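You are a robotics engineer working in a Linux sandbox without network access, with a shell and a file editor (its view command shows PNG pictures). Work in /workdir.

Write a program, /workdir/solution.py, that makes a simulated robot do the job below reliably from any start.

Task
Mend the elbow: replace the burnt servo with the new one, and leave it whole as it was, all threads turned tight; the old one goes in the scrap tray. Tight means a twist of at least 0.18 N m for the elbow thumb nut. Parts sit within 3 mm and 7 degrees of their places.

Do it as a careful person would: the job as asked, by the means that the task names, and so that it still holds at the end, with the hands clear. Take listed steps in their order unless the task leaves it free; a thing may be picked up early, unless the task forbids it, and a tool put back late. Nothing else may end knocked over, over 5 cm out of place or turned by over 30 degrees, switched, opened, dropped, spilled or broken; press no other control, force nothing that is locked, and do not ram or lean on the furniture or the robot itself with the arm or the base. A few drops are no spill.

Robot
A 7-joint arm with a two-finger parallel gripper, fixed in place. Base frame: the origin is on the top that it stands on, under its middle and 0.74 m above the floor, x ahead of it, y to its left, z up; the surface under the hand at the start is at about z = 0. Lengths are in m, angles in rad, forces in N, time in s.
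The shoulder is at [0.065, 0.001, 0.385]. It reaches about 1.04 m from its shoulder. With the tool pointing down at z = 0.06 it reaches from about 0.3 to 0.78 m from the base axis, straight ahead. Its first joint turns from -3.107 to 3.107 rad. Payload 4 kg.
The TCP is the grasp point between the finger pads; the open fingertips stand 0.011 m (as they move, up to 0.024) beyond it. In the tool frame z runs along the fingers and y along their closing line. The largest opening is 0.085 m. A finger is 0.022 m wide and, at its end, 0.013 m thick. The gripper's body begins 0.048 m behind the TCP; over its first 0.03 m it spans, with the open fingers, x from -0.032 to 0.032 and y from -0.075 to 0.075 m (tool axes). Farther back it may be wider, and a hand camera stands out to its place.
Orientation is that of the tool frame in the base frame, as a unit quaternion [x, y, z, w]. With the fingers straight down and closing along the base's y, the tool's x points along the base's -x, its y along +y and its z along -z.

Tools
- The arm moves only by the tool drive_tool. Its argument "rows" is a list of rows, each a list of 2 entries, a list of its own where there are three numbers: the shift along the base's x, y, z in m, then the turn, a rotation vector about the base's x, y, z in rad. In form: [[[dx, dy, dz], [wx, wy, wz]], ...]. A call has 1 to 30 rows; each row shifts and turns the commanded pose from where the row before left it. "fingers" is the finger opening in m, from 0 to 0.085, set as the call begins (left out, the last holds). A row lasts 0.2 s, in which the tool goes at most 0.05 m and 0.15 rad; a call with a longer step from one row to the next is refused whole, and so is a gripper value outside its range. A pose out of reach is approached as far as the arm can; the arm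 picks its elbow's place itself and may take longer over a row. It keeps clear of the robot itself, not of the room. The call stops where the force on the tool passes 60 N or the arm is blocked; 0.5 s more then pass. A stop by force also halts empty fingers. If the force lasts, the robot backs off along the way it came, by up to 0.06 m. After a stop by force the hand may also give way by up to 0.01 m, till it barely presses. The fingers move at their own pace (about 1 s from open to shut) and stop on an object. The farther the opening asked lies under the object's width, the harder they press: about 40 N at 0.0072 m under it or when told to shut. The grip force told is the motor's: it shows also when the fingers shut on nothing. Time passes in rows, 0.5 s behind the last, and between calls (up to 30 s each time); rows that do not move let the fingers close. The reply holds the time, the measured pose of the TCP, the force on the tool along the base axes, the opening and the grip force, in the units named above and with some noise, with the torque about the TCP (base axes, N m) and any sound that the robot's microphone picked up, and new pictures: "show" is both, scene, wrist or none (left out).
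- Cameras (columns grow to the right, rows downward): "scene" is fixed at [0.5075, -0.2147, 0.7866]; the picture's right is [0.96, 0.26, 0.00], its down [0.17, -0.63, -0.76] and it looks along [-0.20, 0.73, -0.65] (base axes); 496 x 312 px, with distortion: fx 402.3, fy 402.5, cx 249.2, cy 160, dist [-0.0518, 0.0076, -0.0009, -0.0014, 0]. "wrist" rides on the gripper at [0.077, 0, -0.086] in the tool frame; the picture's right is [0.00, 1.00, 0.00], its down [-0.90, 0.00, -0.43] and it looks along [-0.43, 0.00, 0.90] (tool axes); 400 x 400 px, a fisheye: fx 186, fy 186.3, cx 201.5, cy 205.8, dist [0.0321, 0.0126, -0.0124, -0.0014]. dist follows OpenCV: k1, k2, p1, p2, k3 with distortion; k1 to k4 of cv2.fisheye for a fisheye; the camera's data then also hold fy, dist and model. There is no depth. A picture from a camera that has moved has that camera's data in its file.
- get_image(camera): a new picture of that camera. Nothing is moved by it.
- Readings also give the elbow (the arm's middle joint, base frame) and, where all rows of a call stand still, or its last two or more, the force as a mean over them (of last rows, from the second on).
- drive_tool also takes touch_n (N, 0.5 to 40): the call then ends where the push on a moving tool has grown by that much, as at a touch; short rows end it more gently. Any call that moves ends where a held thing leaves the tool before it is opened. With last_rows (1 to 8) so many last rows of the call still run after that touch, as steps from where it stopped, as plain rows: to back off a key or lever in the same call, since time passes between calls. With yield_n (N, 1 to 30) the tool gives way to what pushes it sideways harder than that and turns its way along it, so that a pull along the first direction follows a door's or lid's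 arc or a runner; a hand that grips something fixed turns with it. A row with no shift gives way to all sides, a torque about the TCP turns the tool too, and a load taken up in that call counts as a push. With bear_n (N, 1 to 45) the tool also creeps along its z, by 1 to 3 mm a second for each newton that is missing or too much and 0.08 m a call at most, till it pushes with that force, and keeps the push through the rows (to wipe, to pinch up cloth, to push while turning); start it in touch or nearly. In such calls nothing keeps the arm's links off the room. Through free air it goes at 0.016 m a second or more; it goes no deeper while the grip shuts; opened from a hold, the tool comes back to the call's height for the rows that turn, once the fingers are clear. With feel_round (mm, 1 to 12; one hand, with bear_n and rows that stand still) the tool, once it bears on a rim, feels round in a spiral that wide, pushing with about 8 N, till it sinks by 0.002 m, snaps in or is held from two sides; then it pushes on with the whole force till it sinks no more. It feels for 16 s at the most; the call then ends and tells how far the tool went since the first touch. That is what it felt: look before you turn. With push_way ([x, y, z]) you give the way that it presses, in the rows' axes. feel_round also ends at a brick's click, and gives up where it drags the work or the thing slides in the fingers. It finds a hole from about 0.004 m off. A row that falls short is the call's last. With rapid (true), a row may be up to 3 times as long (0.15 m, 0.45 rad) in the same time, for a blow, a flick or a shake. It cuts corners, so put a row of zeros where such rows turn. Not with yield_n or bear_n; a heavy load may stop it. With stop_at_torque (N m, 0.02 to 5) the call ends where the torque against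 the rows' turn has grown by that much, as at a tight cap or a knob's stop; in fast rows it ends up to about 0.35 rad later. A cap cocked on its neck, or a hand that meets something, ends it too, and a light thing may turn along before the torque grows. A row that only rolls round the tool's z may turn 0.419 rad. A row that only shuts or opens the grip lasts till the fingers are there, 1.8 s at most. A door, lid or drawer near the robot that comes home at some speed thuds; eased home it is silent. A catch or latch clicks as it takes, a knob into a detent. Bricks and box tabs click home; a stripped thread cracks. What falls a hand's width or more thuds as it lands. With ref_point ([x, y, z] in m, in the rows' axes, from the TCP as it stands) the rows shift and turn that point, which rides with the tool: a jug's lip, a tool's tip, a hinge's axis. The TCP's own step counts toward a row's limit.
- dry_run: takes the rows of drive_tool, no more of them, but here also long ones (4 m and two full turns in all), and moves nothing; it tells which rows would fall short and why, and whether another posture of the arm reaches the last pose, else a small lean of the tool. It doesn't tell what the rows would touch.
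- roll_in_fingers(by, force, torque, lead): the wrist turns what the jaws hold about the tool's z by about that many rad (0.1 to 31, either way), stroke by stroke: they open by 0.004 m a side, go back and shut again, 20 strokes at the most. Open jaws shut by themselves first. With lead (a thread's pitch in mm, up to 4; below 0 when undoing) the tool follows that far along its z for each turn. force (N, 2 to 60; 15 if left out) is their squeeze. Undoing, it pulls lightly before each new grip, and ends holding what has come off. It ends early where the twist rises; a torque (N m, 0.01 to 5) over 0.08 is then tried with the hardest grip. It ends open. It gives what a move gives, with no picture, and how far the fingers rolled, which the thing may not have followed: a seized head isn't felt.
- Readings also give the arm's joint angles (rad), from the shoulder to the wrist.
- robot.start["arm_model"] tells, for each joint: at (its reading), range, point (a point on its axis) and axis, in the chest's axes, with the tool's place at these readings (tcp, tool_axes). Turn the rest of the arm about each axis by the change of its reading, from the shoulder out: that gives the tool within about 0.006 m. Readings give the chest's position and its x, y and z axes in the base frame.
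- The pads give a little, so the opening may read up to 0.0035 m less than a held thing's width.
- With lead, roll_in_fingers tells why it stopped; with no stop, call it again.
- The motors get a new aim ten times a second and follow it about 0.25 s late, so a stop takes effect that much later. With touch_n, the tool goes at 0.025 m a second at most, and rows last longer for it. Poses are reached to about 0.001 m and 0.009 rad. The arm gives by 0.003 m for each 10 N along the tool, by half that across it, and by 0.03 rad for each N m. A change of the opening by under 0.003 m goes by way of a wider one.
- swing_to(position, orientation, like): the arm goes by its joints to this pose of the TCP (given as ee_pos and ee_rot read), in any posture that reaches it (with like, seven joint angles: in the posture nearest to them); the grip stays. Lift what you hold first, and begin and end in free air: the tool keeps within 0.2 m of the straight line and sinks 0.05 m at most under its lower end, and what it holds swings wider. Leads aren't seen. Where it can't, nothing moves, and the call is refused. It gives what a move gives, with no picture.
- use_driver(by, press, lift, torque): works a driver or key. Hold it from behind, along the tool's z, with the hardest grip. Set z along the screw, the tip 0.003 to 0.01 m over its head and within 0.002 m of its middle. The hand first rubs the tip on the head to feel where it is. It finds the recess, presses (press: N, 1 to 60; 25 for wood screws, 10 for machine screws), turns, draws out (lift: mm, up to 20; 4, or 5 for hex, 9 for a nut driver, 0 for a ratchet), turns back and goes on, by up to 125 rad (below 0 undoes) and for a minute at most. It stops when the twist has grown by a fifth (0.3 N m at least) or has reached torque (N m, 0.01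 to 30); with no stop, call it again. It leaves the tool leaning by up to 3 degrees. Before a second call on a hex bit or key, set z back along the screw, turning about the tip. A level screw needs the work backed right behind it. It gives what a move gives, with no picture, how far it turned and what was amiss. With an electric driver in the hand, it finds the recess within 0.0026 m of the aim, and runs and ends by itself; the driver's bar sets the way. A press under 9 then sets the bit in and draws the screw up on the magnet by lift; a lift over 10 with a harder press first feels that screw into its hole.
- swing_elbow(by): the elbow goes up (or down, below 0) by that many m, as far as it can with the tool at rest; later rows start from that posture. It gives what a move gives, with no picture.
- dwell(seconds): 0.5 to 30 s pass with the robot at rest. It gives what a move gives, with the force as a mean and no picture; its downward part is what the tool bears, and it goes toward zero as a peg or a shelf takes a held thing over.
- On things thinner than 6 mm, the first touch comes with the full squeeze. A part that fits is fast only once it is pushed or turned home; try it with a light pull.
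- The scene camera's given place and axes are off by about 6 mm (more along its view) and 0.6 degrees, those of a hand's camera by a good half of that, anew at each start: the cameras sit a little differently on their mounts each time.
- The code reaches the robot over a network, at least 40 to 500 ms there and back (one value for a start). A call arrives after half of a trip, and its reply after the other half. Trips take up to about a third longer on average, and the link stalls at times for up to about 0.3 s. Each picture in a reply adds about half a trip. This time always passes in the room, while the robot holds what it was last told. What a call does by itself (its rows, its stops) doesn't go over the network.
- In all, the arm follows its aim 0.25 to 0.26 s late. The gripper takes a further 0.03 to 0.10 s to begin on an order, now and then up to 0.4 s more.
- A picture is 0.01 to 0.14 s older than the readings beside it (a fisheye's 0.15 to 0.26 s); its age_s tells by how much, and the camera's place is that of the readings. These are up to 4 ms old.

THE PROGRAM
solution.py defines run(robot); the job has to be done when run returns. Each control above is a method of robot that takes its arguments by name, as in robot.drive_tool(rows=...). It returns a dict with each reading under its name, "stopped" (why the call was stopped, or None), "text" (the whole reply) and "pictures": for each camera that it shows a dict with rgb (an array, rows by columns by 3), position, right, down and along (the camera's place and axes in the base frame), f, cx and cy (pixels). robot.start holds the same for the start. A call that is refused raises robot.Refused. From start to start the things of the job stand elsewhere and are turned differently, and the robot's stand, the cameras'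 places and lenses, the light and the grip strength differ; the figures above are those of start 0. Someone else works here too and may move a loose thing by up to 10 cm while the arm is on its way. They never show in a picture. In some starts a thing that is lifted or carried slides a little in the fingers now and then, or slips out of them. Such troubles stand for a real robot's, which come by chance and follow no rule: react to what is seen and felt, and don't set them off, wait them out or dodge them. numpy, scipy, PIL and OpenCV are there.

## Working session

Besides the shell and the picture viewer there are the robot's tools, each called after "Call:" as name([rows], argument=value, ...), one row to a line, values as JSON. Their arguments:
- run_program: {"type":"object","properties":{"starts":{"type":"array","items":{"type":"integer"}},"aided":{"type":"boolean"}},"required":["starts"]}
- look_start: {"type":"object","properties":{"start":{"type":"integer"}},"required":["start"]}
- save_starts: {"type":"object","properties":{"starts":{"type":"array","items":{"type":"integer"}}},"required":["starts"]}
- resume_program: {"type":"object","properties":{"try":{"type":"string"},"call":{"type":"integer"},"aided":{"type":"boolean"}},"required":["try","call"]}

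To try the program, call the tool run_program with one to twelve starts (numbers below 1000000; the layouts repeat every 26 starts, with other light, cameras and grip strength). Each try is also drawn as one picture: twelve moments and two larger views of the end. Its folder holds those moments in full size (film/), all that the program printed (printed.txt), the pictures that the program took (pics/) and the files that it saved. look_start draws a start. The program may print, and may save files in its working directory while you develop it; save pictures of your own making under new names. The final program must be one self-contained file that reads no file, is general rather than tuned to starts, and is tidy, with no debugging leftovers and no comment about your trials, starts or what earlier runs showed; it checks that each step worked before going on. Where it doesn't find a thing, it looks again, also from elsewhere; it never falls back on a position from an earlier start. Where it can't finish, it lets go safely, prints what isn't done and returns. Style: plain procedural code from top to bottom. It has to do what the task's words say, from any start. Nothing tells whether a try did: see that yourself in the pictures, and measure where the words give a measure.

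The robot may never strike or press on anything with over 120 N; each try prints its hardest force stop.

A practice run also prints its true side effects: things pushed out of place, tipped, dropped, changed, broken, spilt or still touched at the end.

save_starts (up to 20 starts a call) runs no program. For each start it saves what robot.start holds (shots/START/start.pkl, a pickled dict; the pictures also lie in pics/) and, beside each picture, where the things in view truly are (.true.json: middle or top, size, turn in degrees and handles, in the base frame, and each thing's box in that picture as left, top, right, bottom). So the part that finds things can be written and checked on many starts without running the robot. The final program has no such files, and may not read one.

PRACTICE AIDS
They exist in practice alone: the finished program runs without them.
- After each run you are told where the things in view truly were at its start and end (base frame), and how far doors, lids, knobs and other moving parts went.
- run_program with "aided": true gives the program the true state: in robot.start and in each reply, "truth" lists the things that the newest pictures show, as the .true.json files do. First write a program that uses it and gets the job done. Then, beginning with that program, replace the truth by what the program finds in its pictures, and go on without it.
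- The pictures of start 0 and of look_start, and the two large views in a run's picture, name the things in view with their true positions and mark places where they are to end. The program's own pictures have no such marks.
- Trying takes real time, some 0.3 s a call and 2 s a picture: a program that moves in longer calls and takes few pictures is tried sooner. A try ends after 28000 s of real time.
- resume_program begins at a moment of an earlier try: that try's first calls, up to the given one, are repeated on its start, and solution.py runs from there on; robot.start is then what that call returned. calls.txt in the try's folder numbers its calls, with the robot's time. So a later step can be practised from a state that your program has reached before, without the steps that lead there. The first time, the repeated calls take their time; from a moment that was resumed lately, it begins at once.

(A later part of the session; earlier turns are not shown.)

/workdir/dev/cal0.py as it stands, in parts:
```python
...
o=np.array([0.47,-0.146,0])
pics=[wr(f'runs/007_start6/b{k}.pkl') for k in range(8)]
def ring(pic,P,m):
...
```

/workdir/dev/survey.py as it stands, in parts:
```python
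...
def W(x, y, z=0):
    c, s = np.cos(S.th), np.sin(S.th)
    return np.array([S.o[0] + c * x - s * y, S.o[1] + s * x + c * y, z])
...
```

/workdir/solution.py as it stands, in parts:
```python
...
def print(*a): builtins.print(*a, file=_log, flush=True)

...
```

```bash
cd /workdir
cat > dev/p1_model.py <<'EOF'
"""Replace the burnt servo of the elbow joint with the new one."""
from types import SimpleNamespace

import cv2
import numpy as np
from scipy import ndimage
from scipy.spatial.transform import Rotation

PI = np.pi
UP = np.array([0.0, 0.0, 1.0])


# ---------------------------------------------------------------- poses

def frame(x=0.0, y=0.0, z=0.0, yaw=0.0, turn=(0, 0, 0)):
    """A 4 x 4 pose: turned by a rotation vector, then about z, then shifted."""
    pose = np.eye(4)
    pose[:3, :3] = (Rotation.from_rotvec([0, 0, yaw]) * Rotation.from_rotvec(turn)).as_matrix()
    pose[:3, 3] = x, y, z
    return pose


def apply(pose, points):
    return np.asarray(points, float) @ pose[:3, :3].T + pose[:3, 3]


def inverse(pose):
    return np.linalg.inv(pose)


def wrap(angle):
    return (angle + PI) % (2 * PI) - PI


def yaw_of(pose):
    return np.arctan2(-pose[0, 1], pose[1, 1])


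def turn_between(a, b):
    return Rotation.from_matrix(b[:3, :3] @ a[:3, :3].T).as_rotvec()


# ---------------------------------------------------------------- shapes

ANGLES = np.radians(np.arange(0, 360, 15))
NORMALS = np.stack([np.cos(ANGLES), np.sin(ANGLES)], 1)


def disc(radius, x=0.0, y=0.0):
    return [(x, y, radius)]


def block(x0, x1, y0, y1, radius=0.5):
    return [(x, y, radius) for x in (x0 + radius, x1 - radius) for y in (y0 + radius, y1 - radius)]


def solid(circles, z0, z1, colour=None, rims="top"):
    """An upright prism over the hull of some circles (x, y, radius), all given in mm.

    rims names the outlines that show as edges; a solid without height is a hole's mouth or a mark.
    """
    circles = np.array(circles, float) / 1000
    fine = np.linspace(0, 2 * PI, 181)
    ways = np.stack([np.cos(fine), np.sin(fine)], 1)
    outer = circles[np.argmax(ways @ circles[:, :2].T + circles[:, 2], 1)]
    corners = outer[:, :2] + outer[:, 2:] * ways
    length = np.r_[0, np.cumsum(np.linalg.norm(np.diff(corners, axis=0), axis=1))]
    count = int(np.clip(length[-1] / 0.002, 12, 120))
    at = (np.arange(count) + 0.5) * length[-1] / count
    outline = np.stack([np.interp(at, length, corners[:, k]) for k in (0, 1)], 1)
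    angle = np.interp(at, length, fine)
    return SimpleNamespace(
        outline=outline, normals=np.stack([np.cos(angle), np.sin(angle)], 1),
        reach=np.max(NORMALS @ circles[:, :2].T + circles[:, 2], 1),
        z0=z0 / 1000, z1=z1 / 1000, colour=colour, rims=rims)


def at_height(points, z):
    return np.c_[points, np.full(len(points), z)]
EOF
cat > dev/p2_see.py <<'EOF'


# ---------------------------------------------------------------- pictures

def camera_pose(view, mount=None):
    """Where the camera of a view really stood, given the error of its mount."""
    mount = view.mount if mount is None else mount
    return view.given @ frame(*mount[:3], turn=mount[3:])


def project(view, points, mount=None):
    camera = camera_pose(view, mount)
    x, y, z = np.moveaxis((points - camera[:3, 3]) @ camera[:3, :3], -1, 0)
    lens, k = view.lens, view.lens["dist"]
    if lens["model"] == "fisheye":
        radius = np.hypot(x, y) + 1e-12
        angle = np.minimum(np.arctan2(radius, z), 1.3)
        s = angle * angle
        scale = angle * (1 + s * (k[0] + s * (k[1] + s * (k[2] + s * k[3])))) / radius
        u, v = x * scale, y * scale
    else:
        x, y = x / np.maximum(z, 1e-3), y / np.maximum(z, 1e-3)
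        s = np.minimum(x * x + y * y, 2)
        scale = 1 + s * (k[0] + s * (k[1] + s * k[4]))
        u = x * scale + 2 * k[2] * x * y + k[3] * (s + 2 * x * x)
        v = y * scale + 2 * k[3] * x * y + k[2] * (s + 2 * y * y)
    return np.stack([lens["f"] * u + lens["cx"], lens["fy"] * v + lens["cy"]], -1)


def sample(image, pixels):
    """The image's values at an array of pixel positions; zero outside."""
    flat = pixels.reshape(-1, 2).astype(np.float32)
    rows = np.pad(flat, ((0, -len(flat) % 1024), (0, 0))).reshape(-1, 1024, 2)
    values = cv2.remap(image, rows, None, cv2.INTER_LINEAR)
    return values.reshape(-1, *image.shape[2:])[:len(flat)].reshape(*pixels.shape[:-1], *image.shape[2:])


def hidden(points, eye, things):
    """Which points the eye can't see because one of the things (shape, pose) is in the way."""
    result = np.zeros(len(points), bool)
    for shape, pose in things:
        back = inverse(pose)
        start = apply(back, points)
        ray = apply(back, eye) - start
        for part in shape:
            if part.z1 == part.z0:
                continue
            depth = np.c_[part.reach - start[:, :2] @ NORMALS.T, part.z1 - start[:, 2], start[:, 2] - part.z0]
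            rate = np.c_[ray[:, :2] @ NORMALS.T, ray[:, 2], -ray[:, 2]] + 1e-12
            crossing = (depth - 0.0003) / rate
            enters = np.max(np.where(rate < 0, crossing, 0), 1)
            leaves = np.min(np.where(rate > 0, crossing, 1), 1)
            result |= np.maximum(enters, 0) < leaves
    return result


def edges_of(shape):
    """Points along the shape's edges, and the edges' directions there."""
    points, ways = [], []
    for part in shape:
        for rim, z in (("top", part.z1), ("foot", part.z0)):
            if rim in part.rims:
                points.append(at_height(part.outline, z))
                ways.append(at_height(part.normals[:, ::-1] * [-1, 1], 0))
    return np.vstack(points), np.vstack(ways)


def match_edges(view, points, ways, mount, radius):
    """For each model edge point: the nearby picture edge, its normal and its contrast."""
    pixels = project(view, points, mount)
    along = project(view, points + 0.0005 * ways, mount) - pixels
    along /= np.linalg.norm(along, axis=1, keepdims=True) + 1e-12
    across = along[:, ::-1] * [1, -1]
    offsets = np.arange(-radius - 1, radius + 1.01, 0.5)
    line = pixels[:, None] + offsets[:, None] * across[:, None]
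    profile = sum(sample(view.rgb, line + step * along[:, None]) for step in (-1, 0, 1)) / 3
    slope = np.linalg.norm(profile[:, 2:] - profile[:, :-2], axis=2)
    before, middle, after = slope[:, :-2], slope[:, 1:-1], slope[:, 2:]
    peaks = np.where((middle >= before) & (middle > after), middle, 0)
    best = np.argmax(np.sqrt(peaks) * np.exp(-0.5 * (offsets[2:-2] / radius) ** 2), 1)
    each = np.arange(len(points))
    a, b, c = before[each, best], middle[each, best], after[each, best]
    offset = offsets[2:-2][best] + 0.25 * np.clip((a - c) / (a - 2 * b + c - 1e-9), -1, 1)
    return pixels + offset[:, None] * across, across, peaks[each, best]


def fit(views, shape, pose, leeway, others=(), radii=(4, 3, 2, 1.5, 1.5), mount_leeway=np.zeros(6)):
    """Move the shape till its edges lie on those in the pictures.

    leeway is how far it may plausibly be off, along and about its own axes. Returns the pose,
    the share of its visible edges that were found, and the camera mount's error.
    """
    points, ways = edges_of(shape)
    scale = np.r_[leeway, mount_leeway]
    free = np.flatnonzero(scale)

    def state(x):
        change = np.zeros(12)
        change[free] = x * scale[free]
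        return pose @ frame(*change[:3], turn=change[3:6]), views[0].mount + change[6:]

    def misfit(x):
        now, mount = state(x)
        return np.concatenate([np.sum((project(view, apply(now, points[seen]), mount) - target) * across, 1)
                               for view, seen, target, across, _ in matches])

    x = np.zeros(len(free))
    for radius in radii:
        now, mount = state(x)
        world, matches = apply(now, points), []
        for view in views:
            seen = sample(view.clear, project(view, world, mount)) > 0.99
            seen &= ~hidden(world, camera_pose(view, mount)[:3, 3], [(shape, now), *others, *view.hand])
            if seen.any():
                found = match_edges(view, world[seen], ways[seen] @ now[:3, :3].T, mount, radius)
                matches.append((view, seen, *found))
        if sum(match[1].sum() for match in matches) < 12:
            return pose, 0.0, views[0].mount
        contrast = np.concatenate([match[4] for match in matches])
        error = misfit(x)
        slopes = np.array([(misfit(x + 0.01 * step) - error) / 0.01 for step in np.eye(len(x))]).T
        change = np.zeros(len(x))
        for _ in range(6):
            weight = np.minimum(contrast / 25, 1) ** 2 / (1 + ((error + slopes @ change) / (0.25 * radius)) ** 2)
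            change = -np.linalg.solve(slopes.T * weight @ slopes + np.eye(len(x)), slopes.T * weight @ error + x)
        x += change
    found = (np.abs(misfit(x)) < 0.7) & (contrast > 6)
    return state(x)[0], found.mean(), state(x)[1]
EOF
cat > dev/tools.py <<'EOF'
import pickle, glob, json, os, sys, time
np.set_printoptions(suppress=True, linewidth=200)
def load(f): return pickle.load(open(f, "rb"))
def sheet(ims, cols, out="pics/t.png"):
    ims = list(ims)
    while len(ims) % cols: ims.append(ims[0] * 0)
    cv2.imwrite(out, np.vstack([np.hstack(ims[i:i + cols]) for i in range(0, len(ims), cols)])[..., ::-1].astype(np.uint8))
def overlay(view, things, centre, half=45, size=400, others=(), mount=None, draw=True):
    k = size / (2 * half)
    c = project(view, np.array(centre, float), mount)
    M = np.array([[k, 0, -(c[0] - half) * k], [0, k, -(c[1] - half) * k]])
    im = cv2.warpAffine(view.lens["rgb"], M, (size, size), flags=cv2.INTER_CUBIC)
    for shape, pose in things if draw else []:
        P = apply(pose, edges_of(shape)[0])
        P = P[~hidden(P, camera_pose(view, mount)[:3, 3], [*things, *others, *view.hand])]
        for u in project(view, P, mount):
            u = (u - c + half) * k
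            cv2.circle(im, (int(u[0] * 16), int(u[1] * 16)), 14, (0, 255, 0), -1, cv2.LINE_AA, 4)
    return im
def ortho(view, T, z, xr, yr, res, grid=0.005):
    X, Y = np.meshgrid(np.arange(xr[0], xr[1], res), np.arange(yr[1], yr[0], -res))
    uv = project(view, apply(T, np.stack([X, Y, X * 0 + z], -1))).astype(np.float32)
    im = cv2.remap(view.lens["rgb"], uv[..., 0], uv[..., 1], cv2.INTER_CUBIC)
    if grid:
        for x in np.arange(np.ceil(xr[0] / grid) * grid, xr[1], grid):
            for y in np.arange(np.ceil(yr[0] / grid) * grid, yr[1], grid):
                big = abs(x / grid / 4 - round(x / grid / 4)) < 1e-6 and abs(y / grid / 4 - round(y / grid / 4)) < 1e-6
                cv2.circle(im, (int(round((x - xr[0]) / res)), int(round((yr[1] - y) / res))), 2 if big else 1, (0, 0, 255) if big else (0, 200, 0), -1)
    return im
EOF
cat > dev/tmpview.py <<'EOF'
def make_view(r, mount=np.zeros(6)):
    lens = r["pictures"]["wrist"]
    given = np.eye(4); given[:3] = np.array([lens["right"], lens["down"], lens["along"], lens["position"]]).T
    Y, X = np.mgrid[:400, :400]
    clear = (np.hypot(X - 200, Y - 200) < 200) & ~((Y > 235) & (abs(X - 200) > 0.0 + 55 * r["gripper_width"] / 0.085)) & (Y < 325)
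    return SimpleNamespace(lens=lens, given=given, mount=mount, rgb=cv2.GaussianBlur(lens["rgb"].astype(np.float32), (0, 0), 0.6), clear=clear.astype(np.float32), hand=[])
EOF
cat > /tmp/a.py <<'EOF'
for f in ['p1_model','p2_see','tools','tmpview']: exec(open(f'dev/{f}.py').read())
x=np.load('dev/m6.npy'); E=frame(0.47+x[6],-0.146+x[7])
V=lambda n: make_view(load(f'runs/009_start6/{n}.pkl'),x[:6])
r=0.00012
sheet([ortho(V('v_fore0'),E,0.083,(-0.024,0.152),(-0.021,0.021),r), ortho(V('v_pocket0'),E,0.022,(-0.162,0.014),(-0.024,0.024),r),
 np.hstack([ortho(V('v_pocket1'),E,0.036,(-0.042,0.02),(-0.021,0.021),r),ortho(V('v_servo1'),E,0.058,(-0.042,0.02),(-0.021,0.021),r),ortho(V('v_horn1'),E,0.071,(-0.026,0.03),(-0.021,0.021),r)])[:,:1467],
 ortho(V('v_bridge1'),E@frame(yaw=PI/2),0.094,(-0.088,0.088),(-0.018,0.018),r)],1)
EOF
python3 /tmp/a.py
```

```text
(no output)
```

View /workdir/pics/t.png

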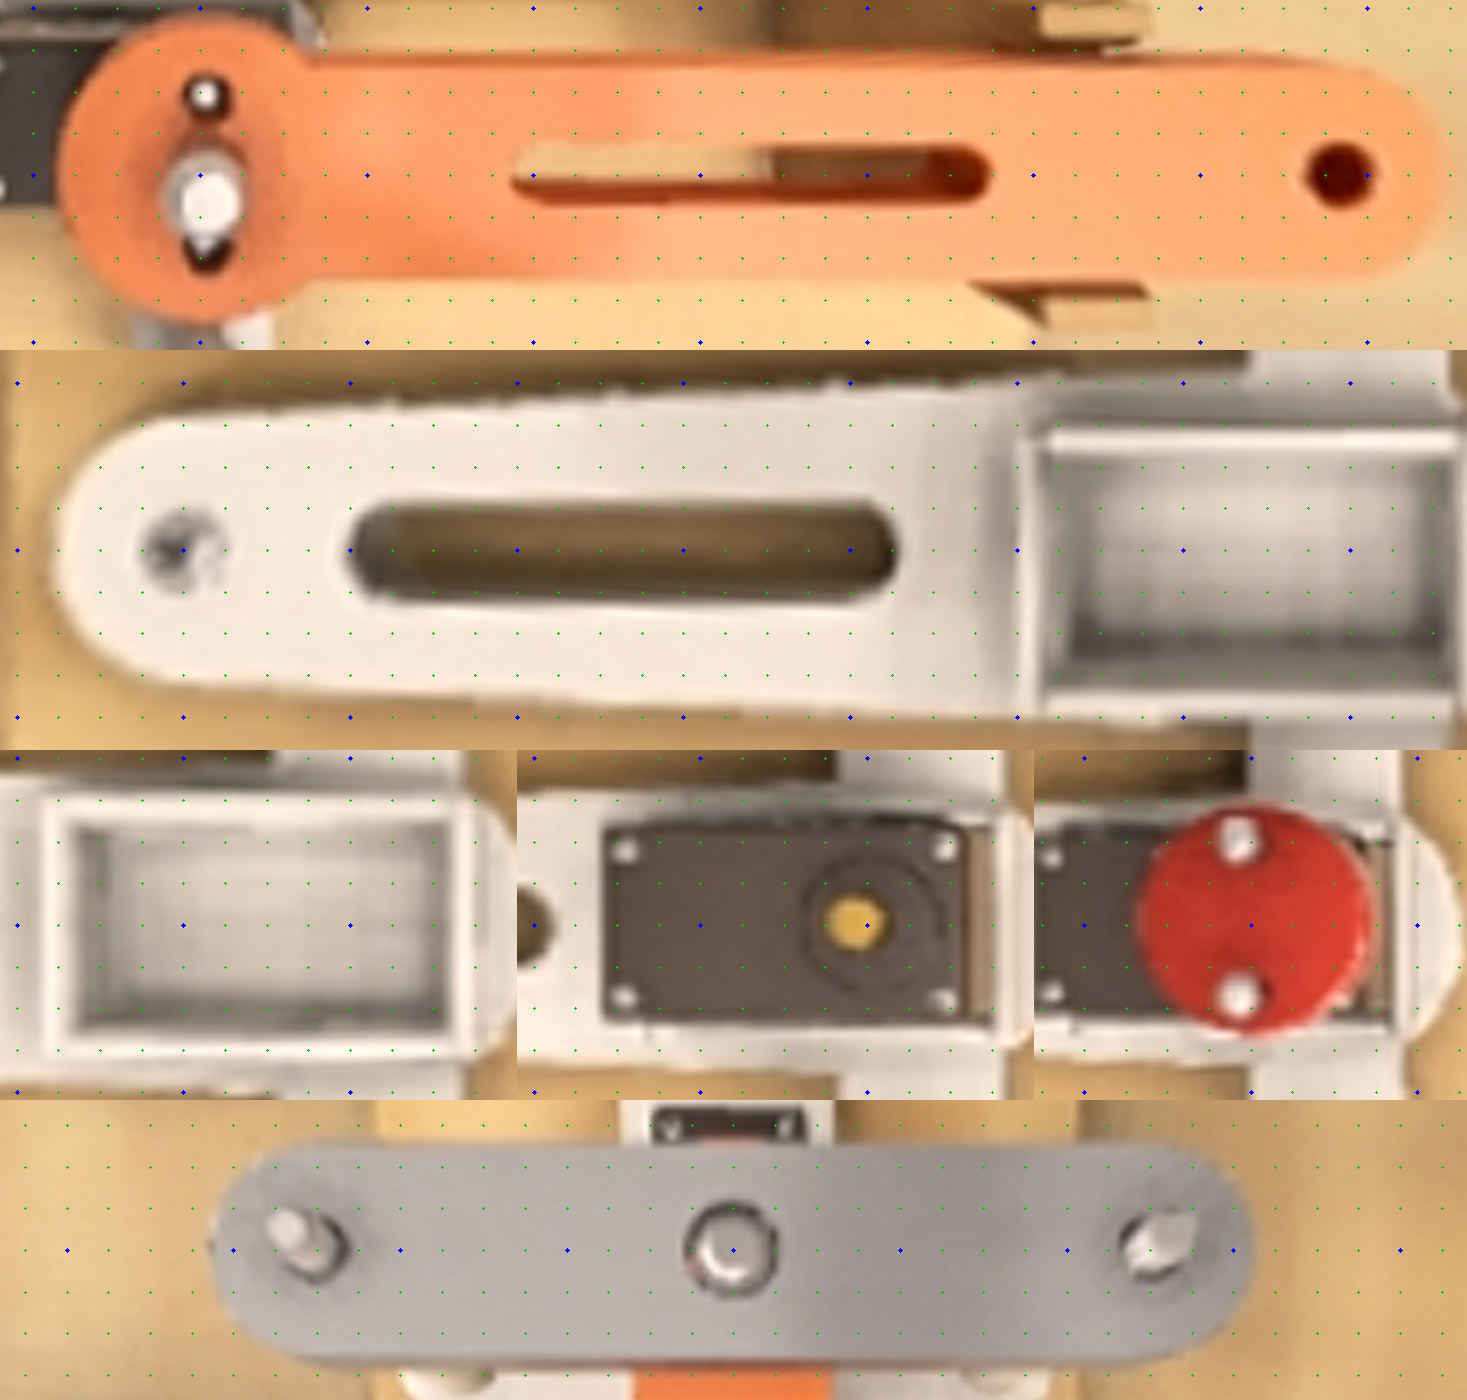

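```bash
cd /workdir; cat > dev/dims.py <<'EOF'
for f in ['p1_model','p2_see','tools','tmpview']: exec(open(f'dev/{f}.py').read())
D0=dict(bx0=-170,bx1=150,by=70,bz=12, ux=-140,ur=16,ur2=22,uz=22,s0=-114,s1=-60,sr=6,cr=12,px0=-37.5,px1=15.5,py=16,pz=36,qx0=-34,qx1=12,qy=12.5,pr=7,str=3,stz=101,
 rx0=101,rx1=114,ry=20,ry0=15,rz=79,
 sx0=-33.5,sx1=11.5,sy=12,sz=59,shr=3,shz=66, hr=14,hpy=9,hpr=2.3,hz=71,
 fr=18,fw=13,fx=135,fz=83,f0=40.5,f1=91,fsr=3.5,fhx=136,fhr=4,fpr=3,fpy=9,pvr=4.5,
 gr=13,ghr=4,gcr=5.5,nr=13.8,nb=4.7,nh=3.2,scx0=-160,scx1=140,scy=60,scr=3.5)
def build(d):
    d=SimpleNamespace(**d)
    F=[solid(block(d.bx0,d.bx1,-d.by,d.by),0,d.bz),solid([(d.ux,0,d.ur),(0,0,d.ur2)],d.bz,d.uz),solid([(d.s0,0,d.sr),(d.s1,0,d.sr)],d.uz,d.uz),
       solid([(0,-50,d.cr),(0,50,d.cr)],d.bz,d.uz),solid(block(d.px0,d.px1,-d.py,d.py),22,d.pz),solid(block(d.qx0,d.qx1,-d.qy,d.qy),d.pz,d.pz),solid(block(d.rx0,d.rx1,-d.ry,d.ry),12,71,rims='')]
    for s in(-1,1): F+=[solid(disc(d.pr,0,50*s),22,84),solid(disc(d.str,0,50*s),84,d.stz),solid(block(d.rx0,d.rx1,*sorted([s*d.ry0,s*d.ry])),71,d.rz),solid(disc(d.scr,d.scx0,s*d.scy),d.bz,d.bz),solid(disc(d.scr,d.scx1,s*d.scy),d.bz,d.bz)]
    sv=[solid(block(d.sx0,d.sx1,-d.sy,d.sy),22,d.sz),solid(disc(d.shr),d.sz,d.shz)]
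    ho=[solid(disc(d.hr),59,d.hz)]+[solid(disc(d.hpr,0,s*d.hpy),71,79) for s in(-1,1)]
    fo=[solid(disc(d.fr),71,d.fz),solid([(0,0,d.fw),(d.fx,0,d.fw)],71,d.fz),solid([(d.f0,0,d.fsr),(d.f1,0,d.fsr)],d.fz,d.fz),solid(disc(d.fhr,d.fhx),d.fz,d.fz),solid(disc(d.pvr),83,95)]+[solid(disc(d.fpr,0,s*d.fpy),d.fz,d.fz) for s in(-1,1)]
    br=[solid([(0,-50,d.gr),(0,50,d.gr)],84,94),solid(disc(d.gcr),94,94)]+[solid(disc(d.ghr,0,50*s),94,94) for s in(-1,1)]
    nu=[x for s in(-1,1) for x in [solid(disc(d.nr,0,50*s),94,109),solid(disc(d.nb,0,50*s),109,109),solid(disc(d.nh,0,50*s),109,109)]]
    return [F,F+sv,F+sv+ho,F+sv+ho+fo,F+sv+ho+fo+br,F+sv+ho+fo+br+nu]
x=np.load('dev/m6.npy')
views=[(st,make_view(load(f'runs/009_start6/v_{n}{k}.pkl'))) for st,n in enumerate(['pocket','servo','horn','fore','bridge']) for k in range(4)]+[(5,make_view(load(f'runs/007_start6/b{k}.pkl'))) for k in range(8)]
keys=list(D0); X=np.r_[x[:3]*1000,x[3:6]*1000,0.47e3+x[6]*1000,-146+x[7]*1000,0,[D0[k] for k in keys]]; X0=X.copy()
def st(X): return X[:6]/1000, frame(X[6]/1000,X[7]/1000,0,X[8]/1000), build(dict(zip(keys,X[9:])))
for radius in (3,2,2,1.5,1.5,1.5):
    m,E,B=st(X); M=[]
    for s,v in views:
        P,T=edges_of(B[s]); W=apply(E,P)
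        seen=(sample(v.clear,project(v,W,m))>0.99)&~hidden(W,camera_pose(v,m)[:3,3],[(B[s],E)])
        # drop rims lying inside another solid's top face
        for q in B[s]:
            if q.z1>q.z0: seen&=~((np.min(q.reach-P[:,:2]@NORMALS.T,1)>0.0008)&(abs(P[:,2]-q.z1)<1e-6)&np.concatenate([np.full(len(o.outline),o.z1>o.z0) for o in B[s] if o.rims]))
        M.append((s,v,seen,*match_edges(v,W[seen],T[seen]@E[:3,:3].T,m,radius)))
    def res(X):
        m,E,B=st(X); Ps=[apply(E,edges_of(b)[0]) for b in B]
        return np.concatenate([np.sum((project(v,Ps[s][seen],m)-t)*a,1) for s,v,seen,t,a,c in M])
    e=res(X); J=[]
    for d in np.eye(len(X)):
        try: J.append((res(X+1e-4*d)-e)/1e-4)
        except IndexError: J.append((e-res(X-1e-4*d))/1e-4)
    J=np.array(J).T; c=np.concatenate([a[5] for a in M]); d=np.zeros(len(X)); L=0.05
    for _ in range(8):
        w=np.minimum(c/25,1)**2/(1+((e+J@d)/(0.25*radius))**2)
        H=J.T*w@J+L*np.eye(len(X)); d=-np.linalg.solve(H,J.T*w@e+L*(X-X0))
    X+=d+1e-3*np.random.rand(len(X))
print(np.round(X[:9],2), np.median(abs(e)))
print({k:round(float(v),1) for k,v in zip(keys,X[9:])})
np.save('dev/m6b.npy',X)
m,E,B=st(X)
sheet([overlay(views[i][1],[(B[views[i][0]],E)],E[:3,3]+[0,0,0.06],half=80,size=520,mount=m) for i in (1,4,9,14,19,22)],3)
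EOF
time python3 dev/dims.py
```

```text
[   1.29   -0.71    5.68   -0.58   -1.15   -4.26  469.53 -145.55    1.91] 0.22586029767924404
{'bx0': -169.6, 'bx1': 149.7, 'by': 69.7, 'bz': 11.7, 'ux': -140.1, 'ur': 15.9, 'ur2': 22.1, 'uz': 21.6, 's0': -114.8, 's1': -60.2, 'sr': 5.8, 'cr': 12.0, 'px0': -37.2, 'px1': 12.7, 'py': 13.3, 'pz': 35.7, 'qx0': -34.3, 'qx1': 12.7, 'qy': 13.3, 'pr': 7.0, 'str': 1.9, 'stz': 102.6, 'rx0': 103.1, 'rx1': 116.3, 'ry': 20.0, 'ry0': 16.0, 'rz': 79.5, 'sx0': -33.4, 'sx1': 12.0, 'sy': 12.4, 'sz': 55.6, 'shr': 2.7, 'shz': 66.2, 'hr': 14.1, 'hpy': 8.5, 'hpr': 1.7, 'hz': 70.7, 'fr': 17.9, 'fw': 13.0, 'fx': 135.1, 'fz': 82.9, 'f0': 40.2, 'f1': 89.9, 'fsr': 3.5, 'fhx': 135.3, 'fhr': 3.6, 'fpr': 2.7, 'fpy': 9.2, 'pvr': 3.6, 'gr': 12.9, 'ghr': 4.1, 'gcr': 6.0, 'nr': 13.6, 'nb': 4.8, 'nh': 2.9, 'scx0': -158.7, 'scx1': 138.3, 'scy': 58.2, 'scr': 3.5}
real	0m21.750s
user	0m22.778s
sys	0m0.311s
```

View /workdir/pics/t.png

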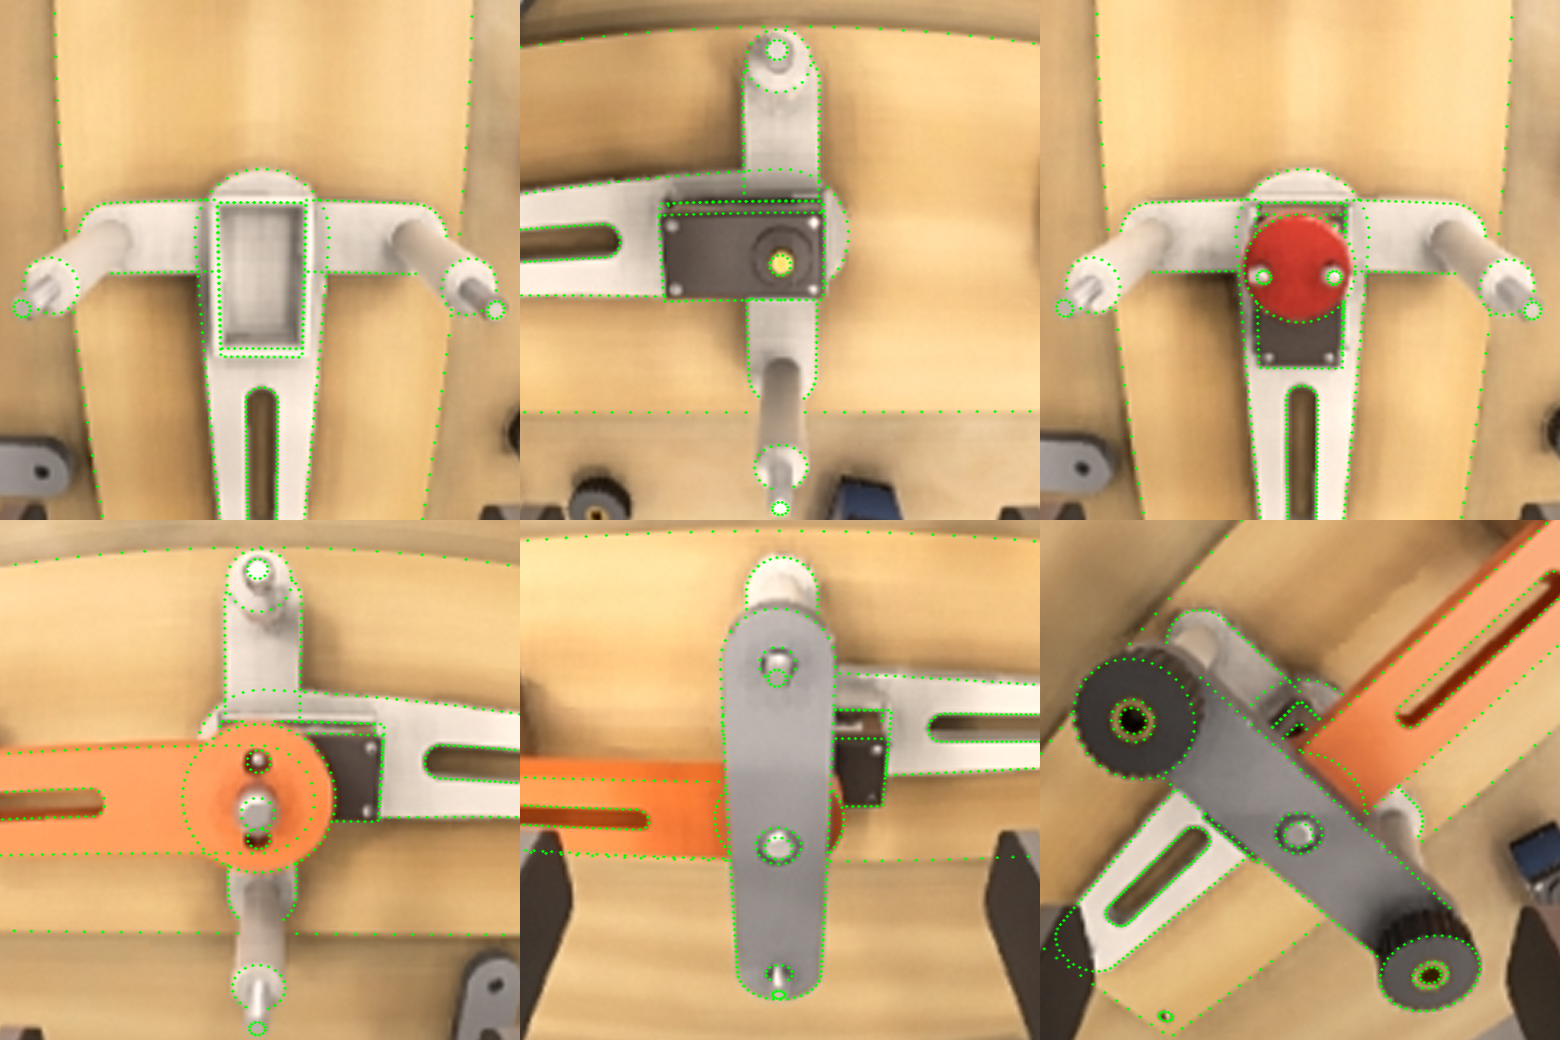

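```bash
cd /workdir && ls && ls dev && cat dev/p1_model.py && cat dev/p2_see.py
```

```text
dev
pics
runs
shots
solution.py
start0
base.py
cal0.py
dims.py
m6.npy
m6b.npy
p1_model.py
p2_see.py
survey.py
tmpview.py
tools.py
vis.py
"""Replace the burnt servo of the elbow joint with the new one."""
from types import SimpleNamespace

import cv2
import numpy as np
from scipy import ndimage
from scipy.spatial.transform import Rotation

PI = np.pi
UP = np.array([0.0, 0.0, 1.0])


# ---------------------------------------------------------------- poses

def frame(x=0.0, y=0.0, z=0.0, yaw=0.0, turn=(0, 0, 0)):
    """A 4 x 4 pose: turned by a rotation vector, then about z, then shifted."""
    pose = np.eye(4)
    pose[:3, :3] = (Rotation.from_rotvec([0, 0, yaw]) * Rotation.from_rotvec(turn)).as_matrix()
    pose[:3, 3] = x, y, z
    return pose


def apply(pose, points):
    return np.asarray(points, float) @ pose[:3, :3].T + pose[:3, 3]


def inverse(pose):
    return np.linalg.inv(pose)


def wrap(angle):
    return (angle + PI) % (2 * PI) - PI


def yaw_of(pose):
    return np.arctan2(-pose[0, 1], pose[1, 1])


def turn_between(a, b):
    return Rotation.from_matrix(b[:3, :3] @ a[:3, :3].T).as_rotvec()


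# ---------------------------------------------------------------- shapes

ANGLES = np.radians(np.arange(0, 360, 15))
NORMALS = np.stack([np.cos(ANGLES), np.sin(ANGLES)], 1)


def disc(radius, x=0.0, y=0.0):
    return [(x, y, radius)]


def block(x0, x1, y0, y1, radius=0.5):
    return [(x, y, radius) for x in (x0 + radius, x1 - radius) for y in (y0 + radius, y1 - radius)]


def solid(circles, z0, z1, colour=None, rims="top"):
    """An upright prism over the hull of some circles (x, y, radius), all given in mm.

    rims names the outlines that show as edges; a solid without height is a hole's mouth or a mark.
    """
    circles = np.array(circles, float) / 1000
    fine = np.linspace(0, 2 * PI, 181)
    ways = np.stack([np.cos(fine), np.sin(fine)], 1)
    outer = circles[np.argmax(ways @ circles[:, :2].T + circles[:, 2], 1)]
    corners = outer[:, :2] + outer[:, 2:] * ways
    length = np.r_[0, np.cumsum(np.linalg.norm(np.diff(corners, axis=0), axis=1))]
    count = int(np.clip(length[-1] / 0.002, 12, 120))
    at = (np.arange(count) + 0.5) * length[-1] / count
    outline = np.stack([np.interp(at, length, corners[:, k]) for k in (0, 1)], 1)
    angle = np.interp(at, length, fine)
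    return SimpleNamespace(
        outline=outline, normals=np.stack([np.cos(angle), np.sin(angle)], 1),
        reach=np.max(NORMALS @ circles[:, :2].T + circles[:, 2], 1),
        z0=z0 / 1000, z1=z1 / 1000, colour=colour, rims=rims)


def at_height(points, z):
    return np.c_[points, np.full(len(points), z)]


# ---------------------------------------------------------------- pictures

def camera_pose(view, mount=None):
    """Where the camera of a view really stood, given the error of its mount."""
    mount = view.mount if mount is None else mount
    return view.given @ frame(*mount[:3], turn=mount[3:])


def project(view, points, mount=None):
    camera = camera_pose(view, mount)
    x, y, z = np.moveaxis((points - camera[:3, 3]) @ camera[:3, :3], -1, 0)
    lens, k = view.lens, view.lens["dist"]
    if lens["model"] == "fisheye":
        radius = np.hypot(x, y) + 1e-12
        angle = np.minimum(np.arctan2(radius, z), 1.3)
        s = angle * angle
        scale = angle * (1 + s * (k[0] + s * (k[1] + s * (k[2] + s * k[3])))) / radius
        u, v = x * scale, y * scale
    else:
        x, y = x / np.maximum(z, 1e-3), y / np.maximum(z, 1e-3)
        s = np.minimum(x * x + y * y, 2)
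        scale = 1 + s * (k[0] + s * (k[1] + s * k[4]))
        u = x * scale + 2 * k[2] * x * y + k[3] * (s + 2 * x * x)
        v = y * scale + 2 * k[3] * x * y + k[2] * (s + 2 * y * y)
    return np.stack([lens["f"] * u + lens["cx"], lens["fy"] * v + lens["cy"]], -1)


def sample(image, pixels):
    """The image's values at an array of pixel positions; zero outside."""
    flat = pixels.reshape(-1, 2).astype(np.float32)
    rows = np.pad(flat, ((0, -len(flat) % 1024), (0, 0))).reshape(-1, 1024, 2)
    values = cv2.remap(image, rows, None, cv2.INTER_LINEAR)
    return values.reshape(-1, *image.shape[2:])[:len(flat)].reshape(*pixels.shape[:-1], *image.shape[2:])


def hidden(points, eye, things):
    """Which points the eye can't see because one of the things (shape, pose) is in the way."""
    result = np.zeros(len(points), bool)
    for shape, pose in things:
        back = inverse(pose)
        start = apply(back, points)
        ray = apply(back, eye) - start
        for part in shape:
            if part.z1 == part.z0:
                continue
            depth = np.c_[part.reach - start[:, :2] @ NORMALS.T, part.z1 - start[:, 2], start[:, 2] - part.z0]
            rate = np.c_[ray[:, :2] @ NORMALS.T, ray[:, 2], -ray[:, 2]] + 1e-12
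            crossing = (depth - 0.0003) / rate
            enters = np.max(np.where(rate < 0, crossing, 0), 1)
            leaves = np.min(np.where(rate > 0, crossing, 1), 1)
            result |= np.maximum(enters, 0) < leaves
    return result


def edges_of(shape):
    """Points along the shape's edges, and the edges' directions there."""
    points, ways = [], []
    for part in shape:
        for rim, z in (("top", part.z1), ("foot", part.z0)):
            if rim in part.rims:
                points.append(at_height(part.outline, z))
                ways.append(at_height(part.normals[:, ::-1] * [-1, 1], 0))
    return np.vstack(points), np.vstack(ways)


def match_edges(view, points, ways, mount, radius):
    """For each model edge point: the nearby picture edge, its normal and its contrast."""
    pixels = project(view, points, mount)
    along = project(view, points + 0.0005 * ways, mount) - pixels
    along /= np.linalg.norm(along, axis=1, keepdims=True) + 1e-12
    across = along[:, ::-1] * [1, -1]
    offsets = np.arange(-radius - 1, radius + 1.01, 0.5)
    line = pixels[:, None] + offsets[:, None] * across[:, None]
    profile = sum(sample(view.rgb, line + step * along[:, None]) for step in (-1, 0, 1)) / 3
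    slope = np.linalg.norm(profile[:, 2:] - profile[:, :-2], axis=2)
    before, middle, after = slope[:, :-2], slope[:, 1:-1], slope[:, 2:]
    peaks = np.where((middle >= before) & (middle > after), middle, 0)
    best = np.argmax(np.sqrt(peaks) * np.exp(-0.5 * (offsets[2:-2] / radius) ** 2), 1)
    each = np.arange(len(points))
    a, b, c = before[each, best], middle[each, best], after[each, best]
    offset = offsets[2:-2][best] + 0.25 * np.clip((a - c) / (a - 2 * b + c - 1e-9), -1, 1)
    return pixels + offset[:, None] * across, across, peaks[each, best]


def fit(views, shape, pose, leeway, others=(), radii=(4, 3, 2, 1.5, 1.5), mount_leeway=np.zeros(6)):
    """Move the shape till its edges lie on those in the pictures.

    leeway is how far it may plausibly be off, along and about its own axes. Returns the pose,
    the share of its visible edges that were found, and the camera mount's error.
    """
    points, ways = edges_of(shape)
    scale = np.r_[leeway, mount_leeway]
    free = np.flatnonzero(scale)

    def state(x):
        change = np.zeros(12)
        change[free] = x * scale[free]
        return pose @ frame(*change[:3], turn=change[3:6]), views[0].mount + change[6:]

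    def misfit(x):
        now, mount = state(x)
        return np.concatenate([np.sum((project(view, apply(now, points[seen]), mount) - target) * across, 1)
                               for view, seen, target, across, _ in matches])

    x = np.zeros(len(free))
    for radius in radii:
        now, mount = state(x)
        world, matches = apply(now, points), []
        for view in views:
            seen = sample(view.clear, project(view, world, mount)) > 0.99
            seen &= ~hidden(world, camera_pose(view, mount)[:3, 3], [(shape, now), *others, *view.hand])
            if seen.any():
                found = match_edges(view, world[seen], ways[seen] @ now[:3, :3].T, mount, radius)
                matches.append((view, seen, *found))
        if sum(match[1].sum() for match in matches) < 12:
            return pose, 0.0, views[0].mount
        contrast = np.concatenate([match[4] for match in matches])
        error = misfit(x)
        slopes = np.array([(misfit(x + 0.01 * step) - error) / 0.01 for step in np.eye(len(x))]).T
        change = np.zeros(len(x))
        for _ in range(6):
            weight = np.minimum(contrast / 25, 1) ** 2 / (1 + ((error + slopes @ change) / (0.25 * radius)) ** 2)
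            change = -np.linalg.solve(slopes.T * weight @ slopes + np.eye(len(x)), slopes.T * weight @ error + x)
        x += change
    found = (np.abs(misfit(x)) < 0.7) & (contrast > 6)
    return state(x)[0], found.mean(), state(x)[1]
```

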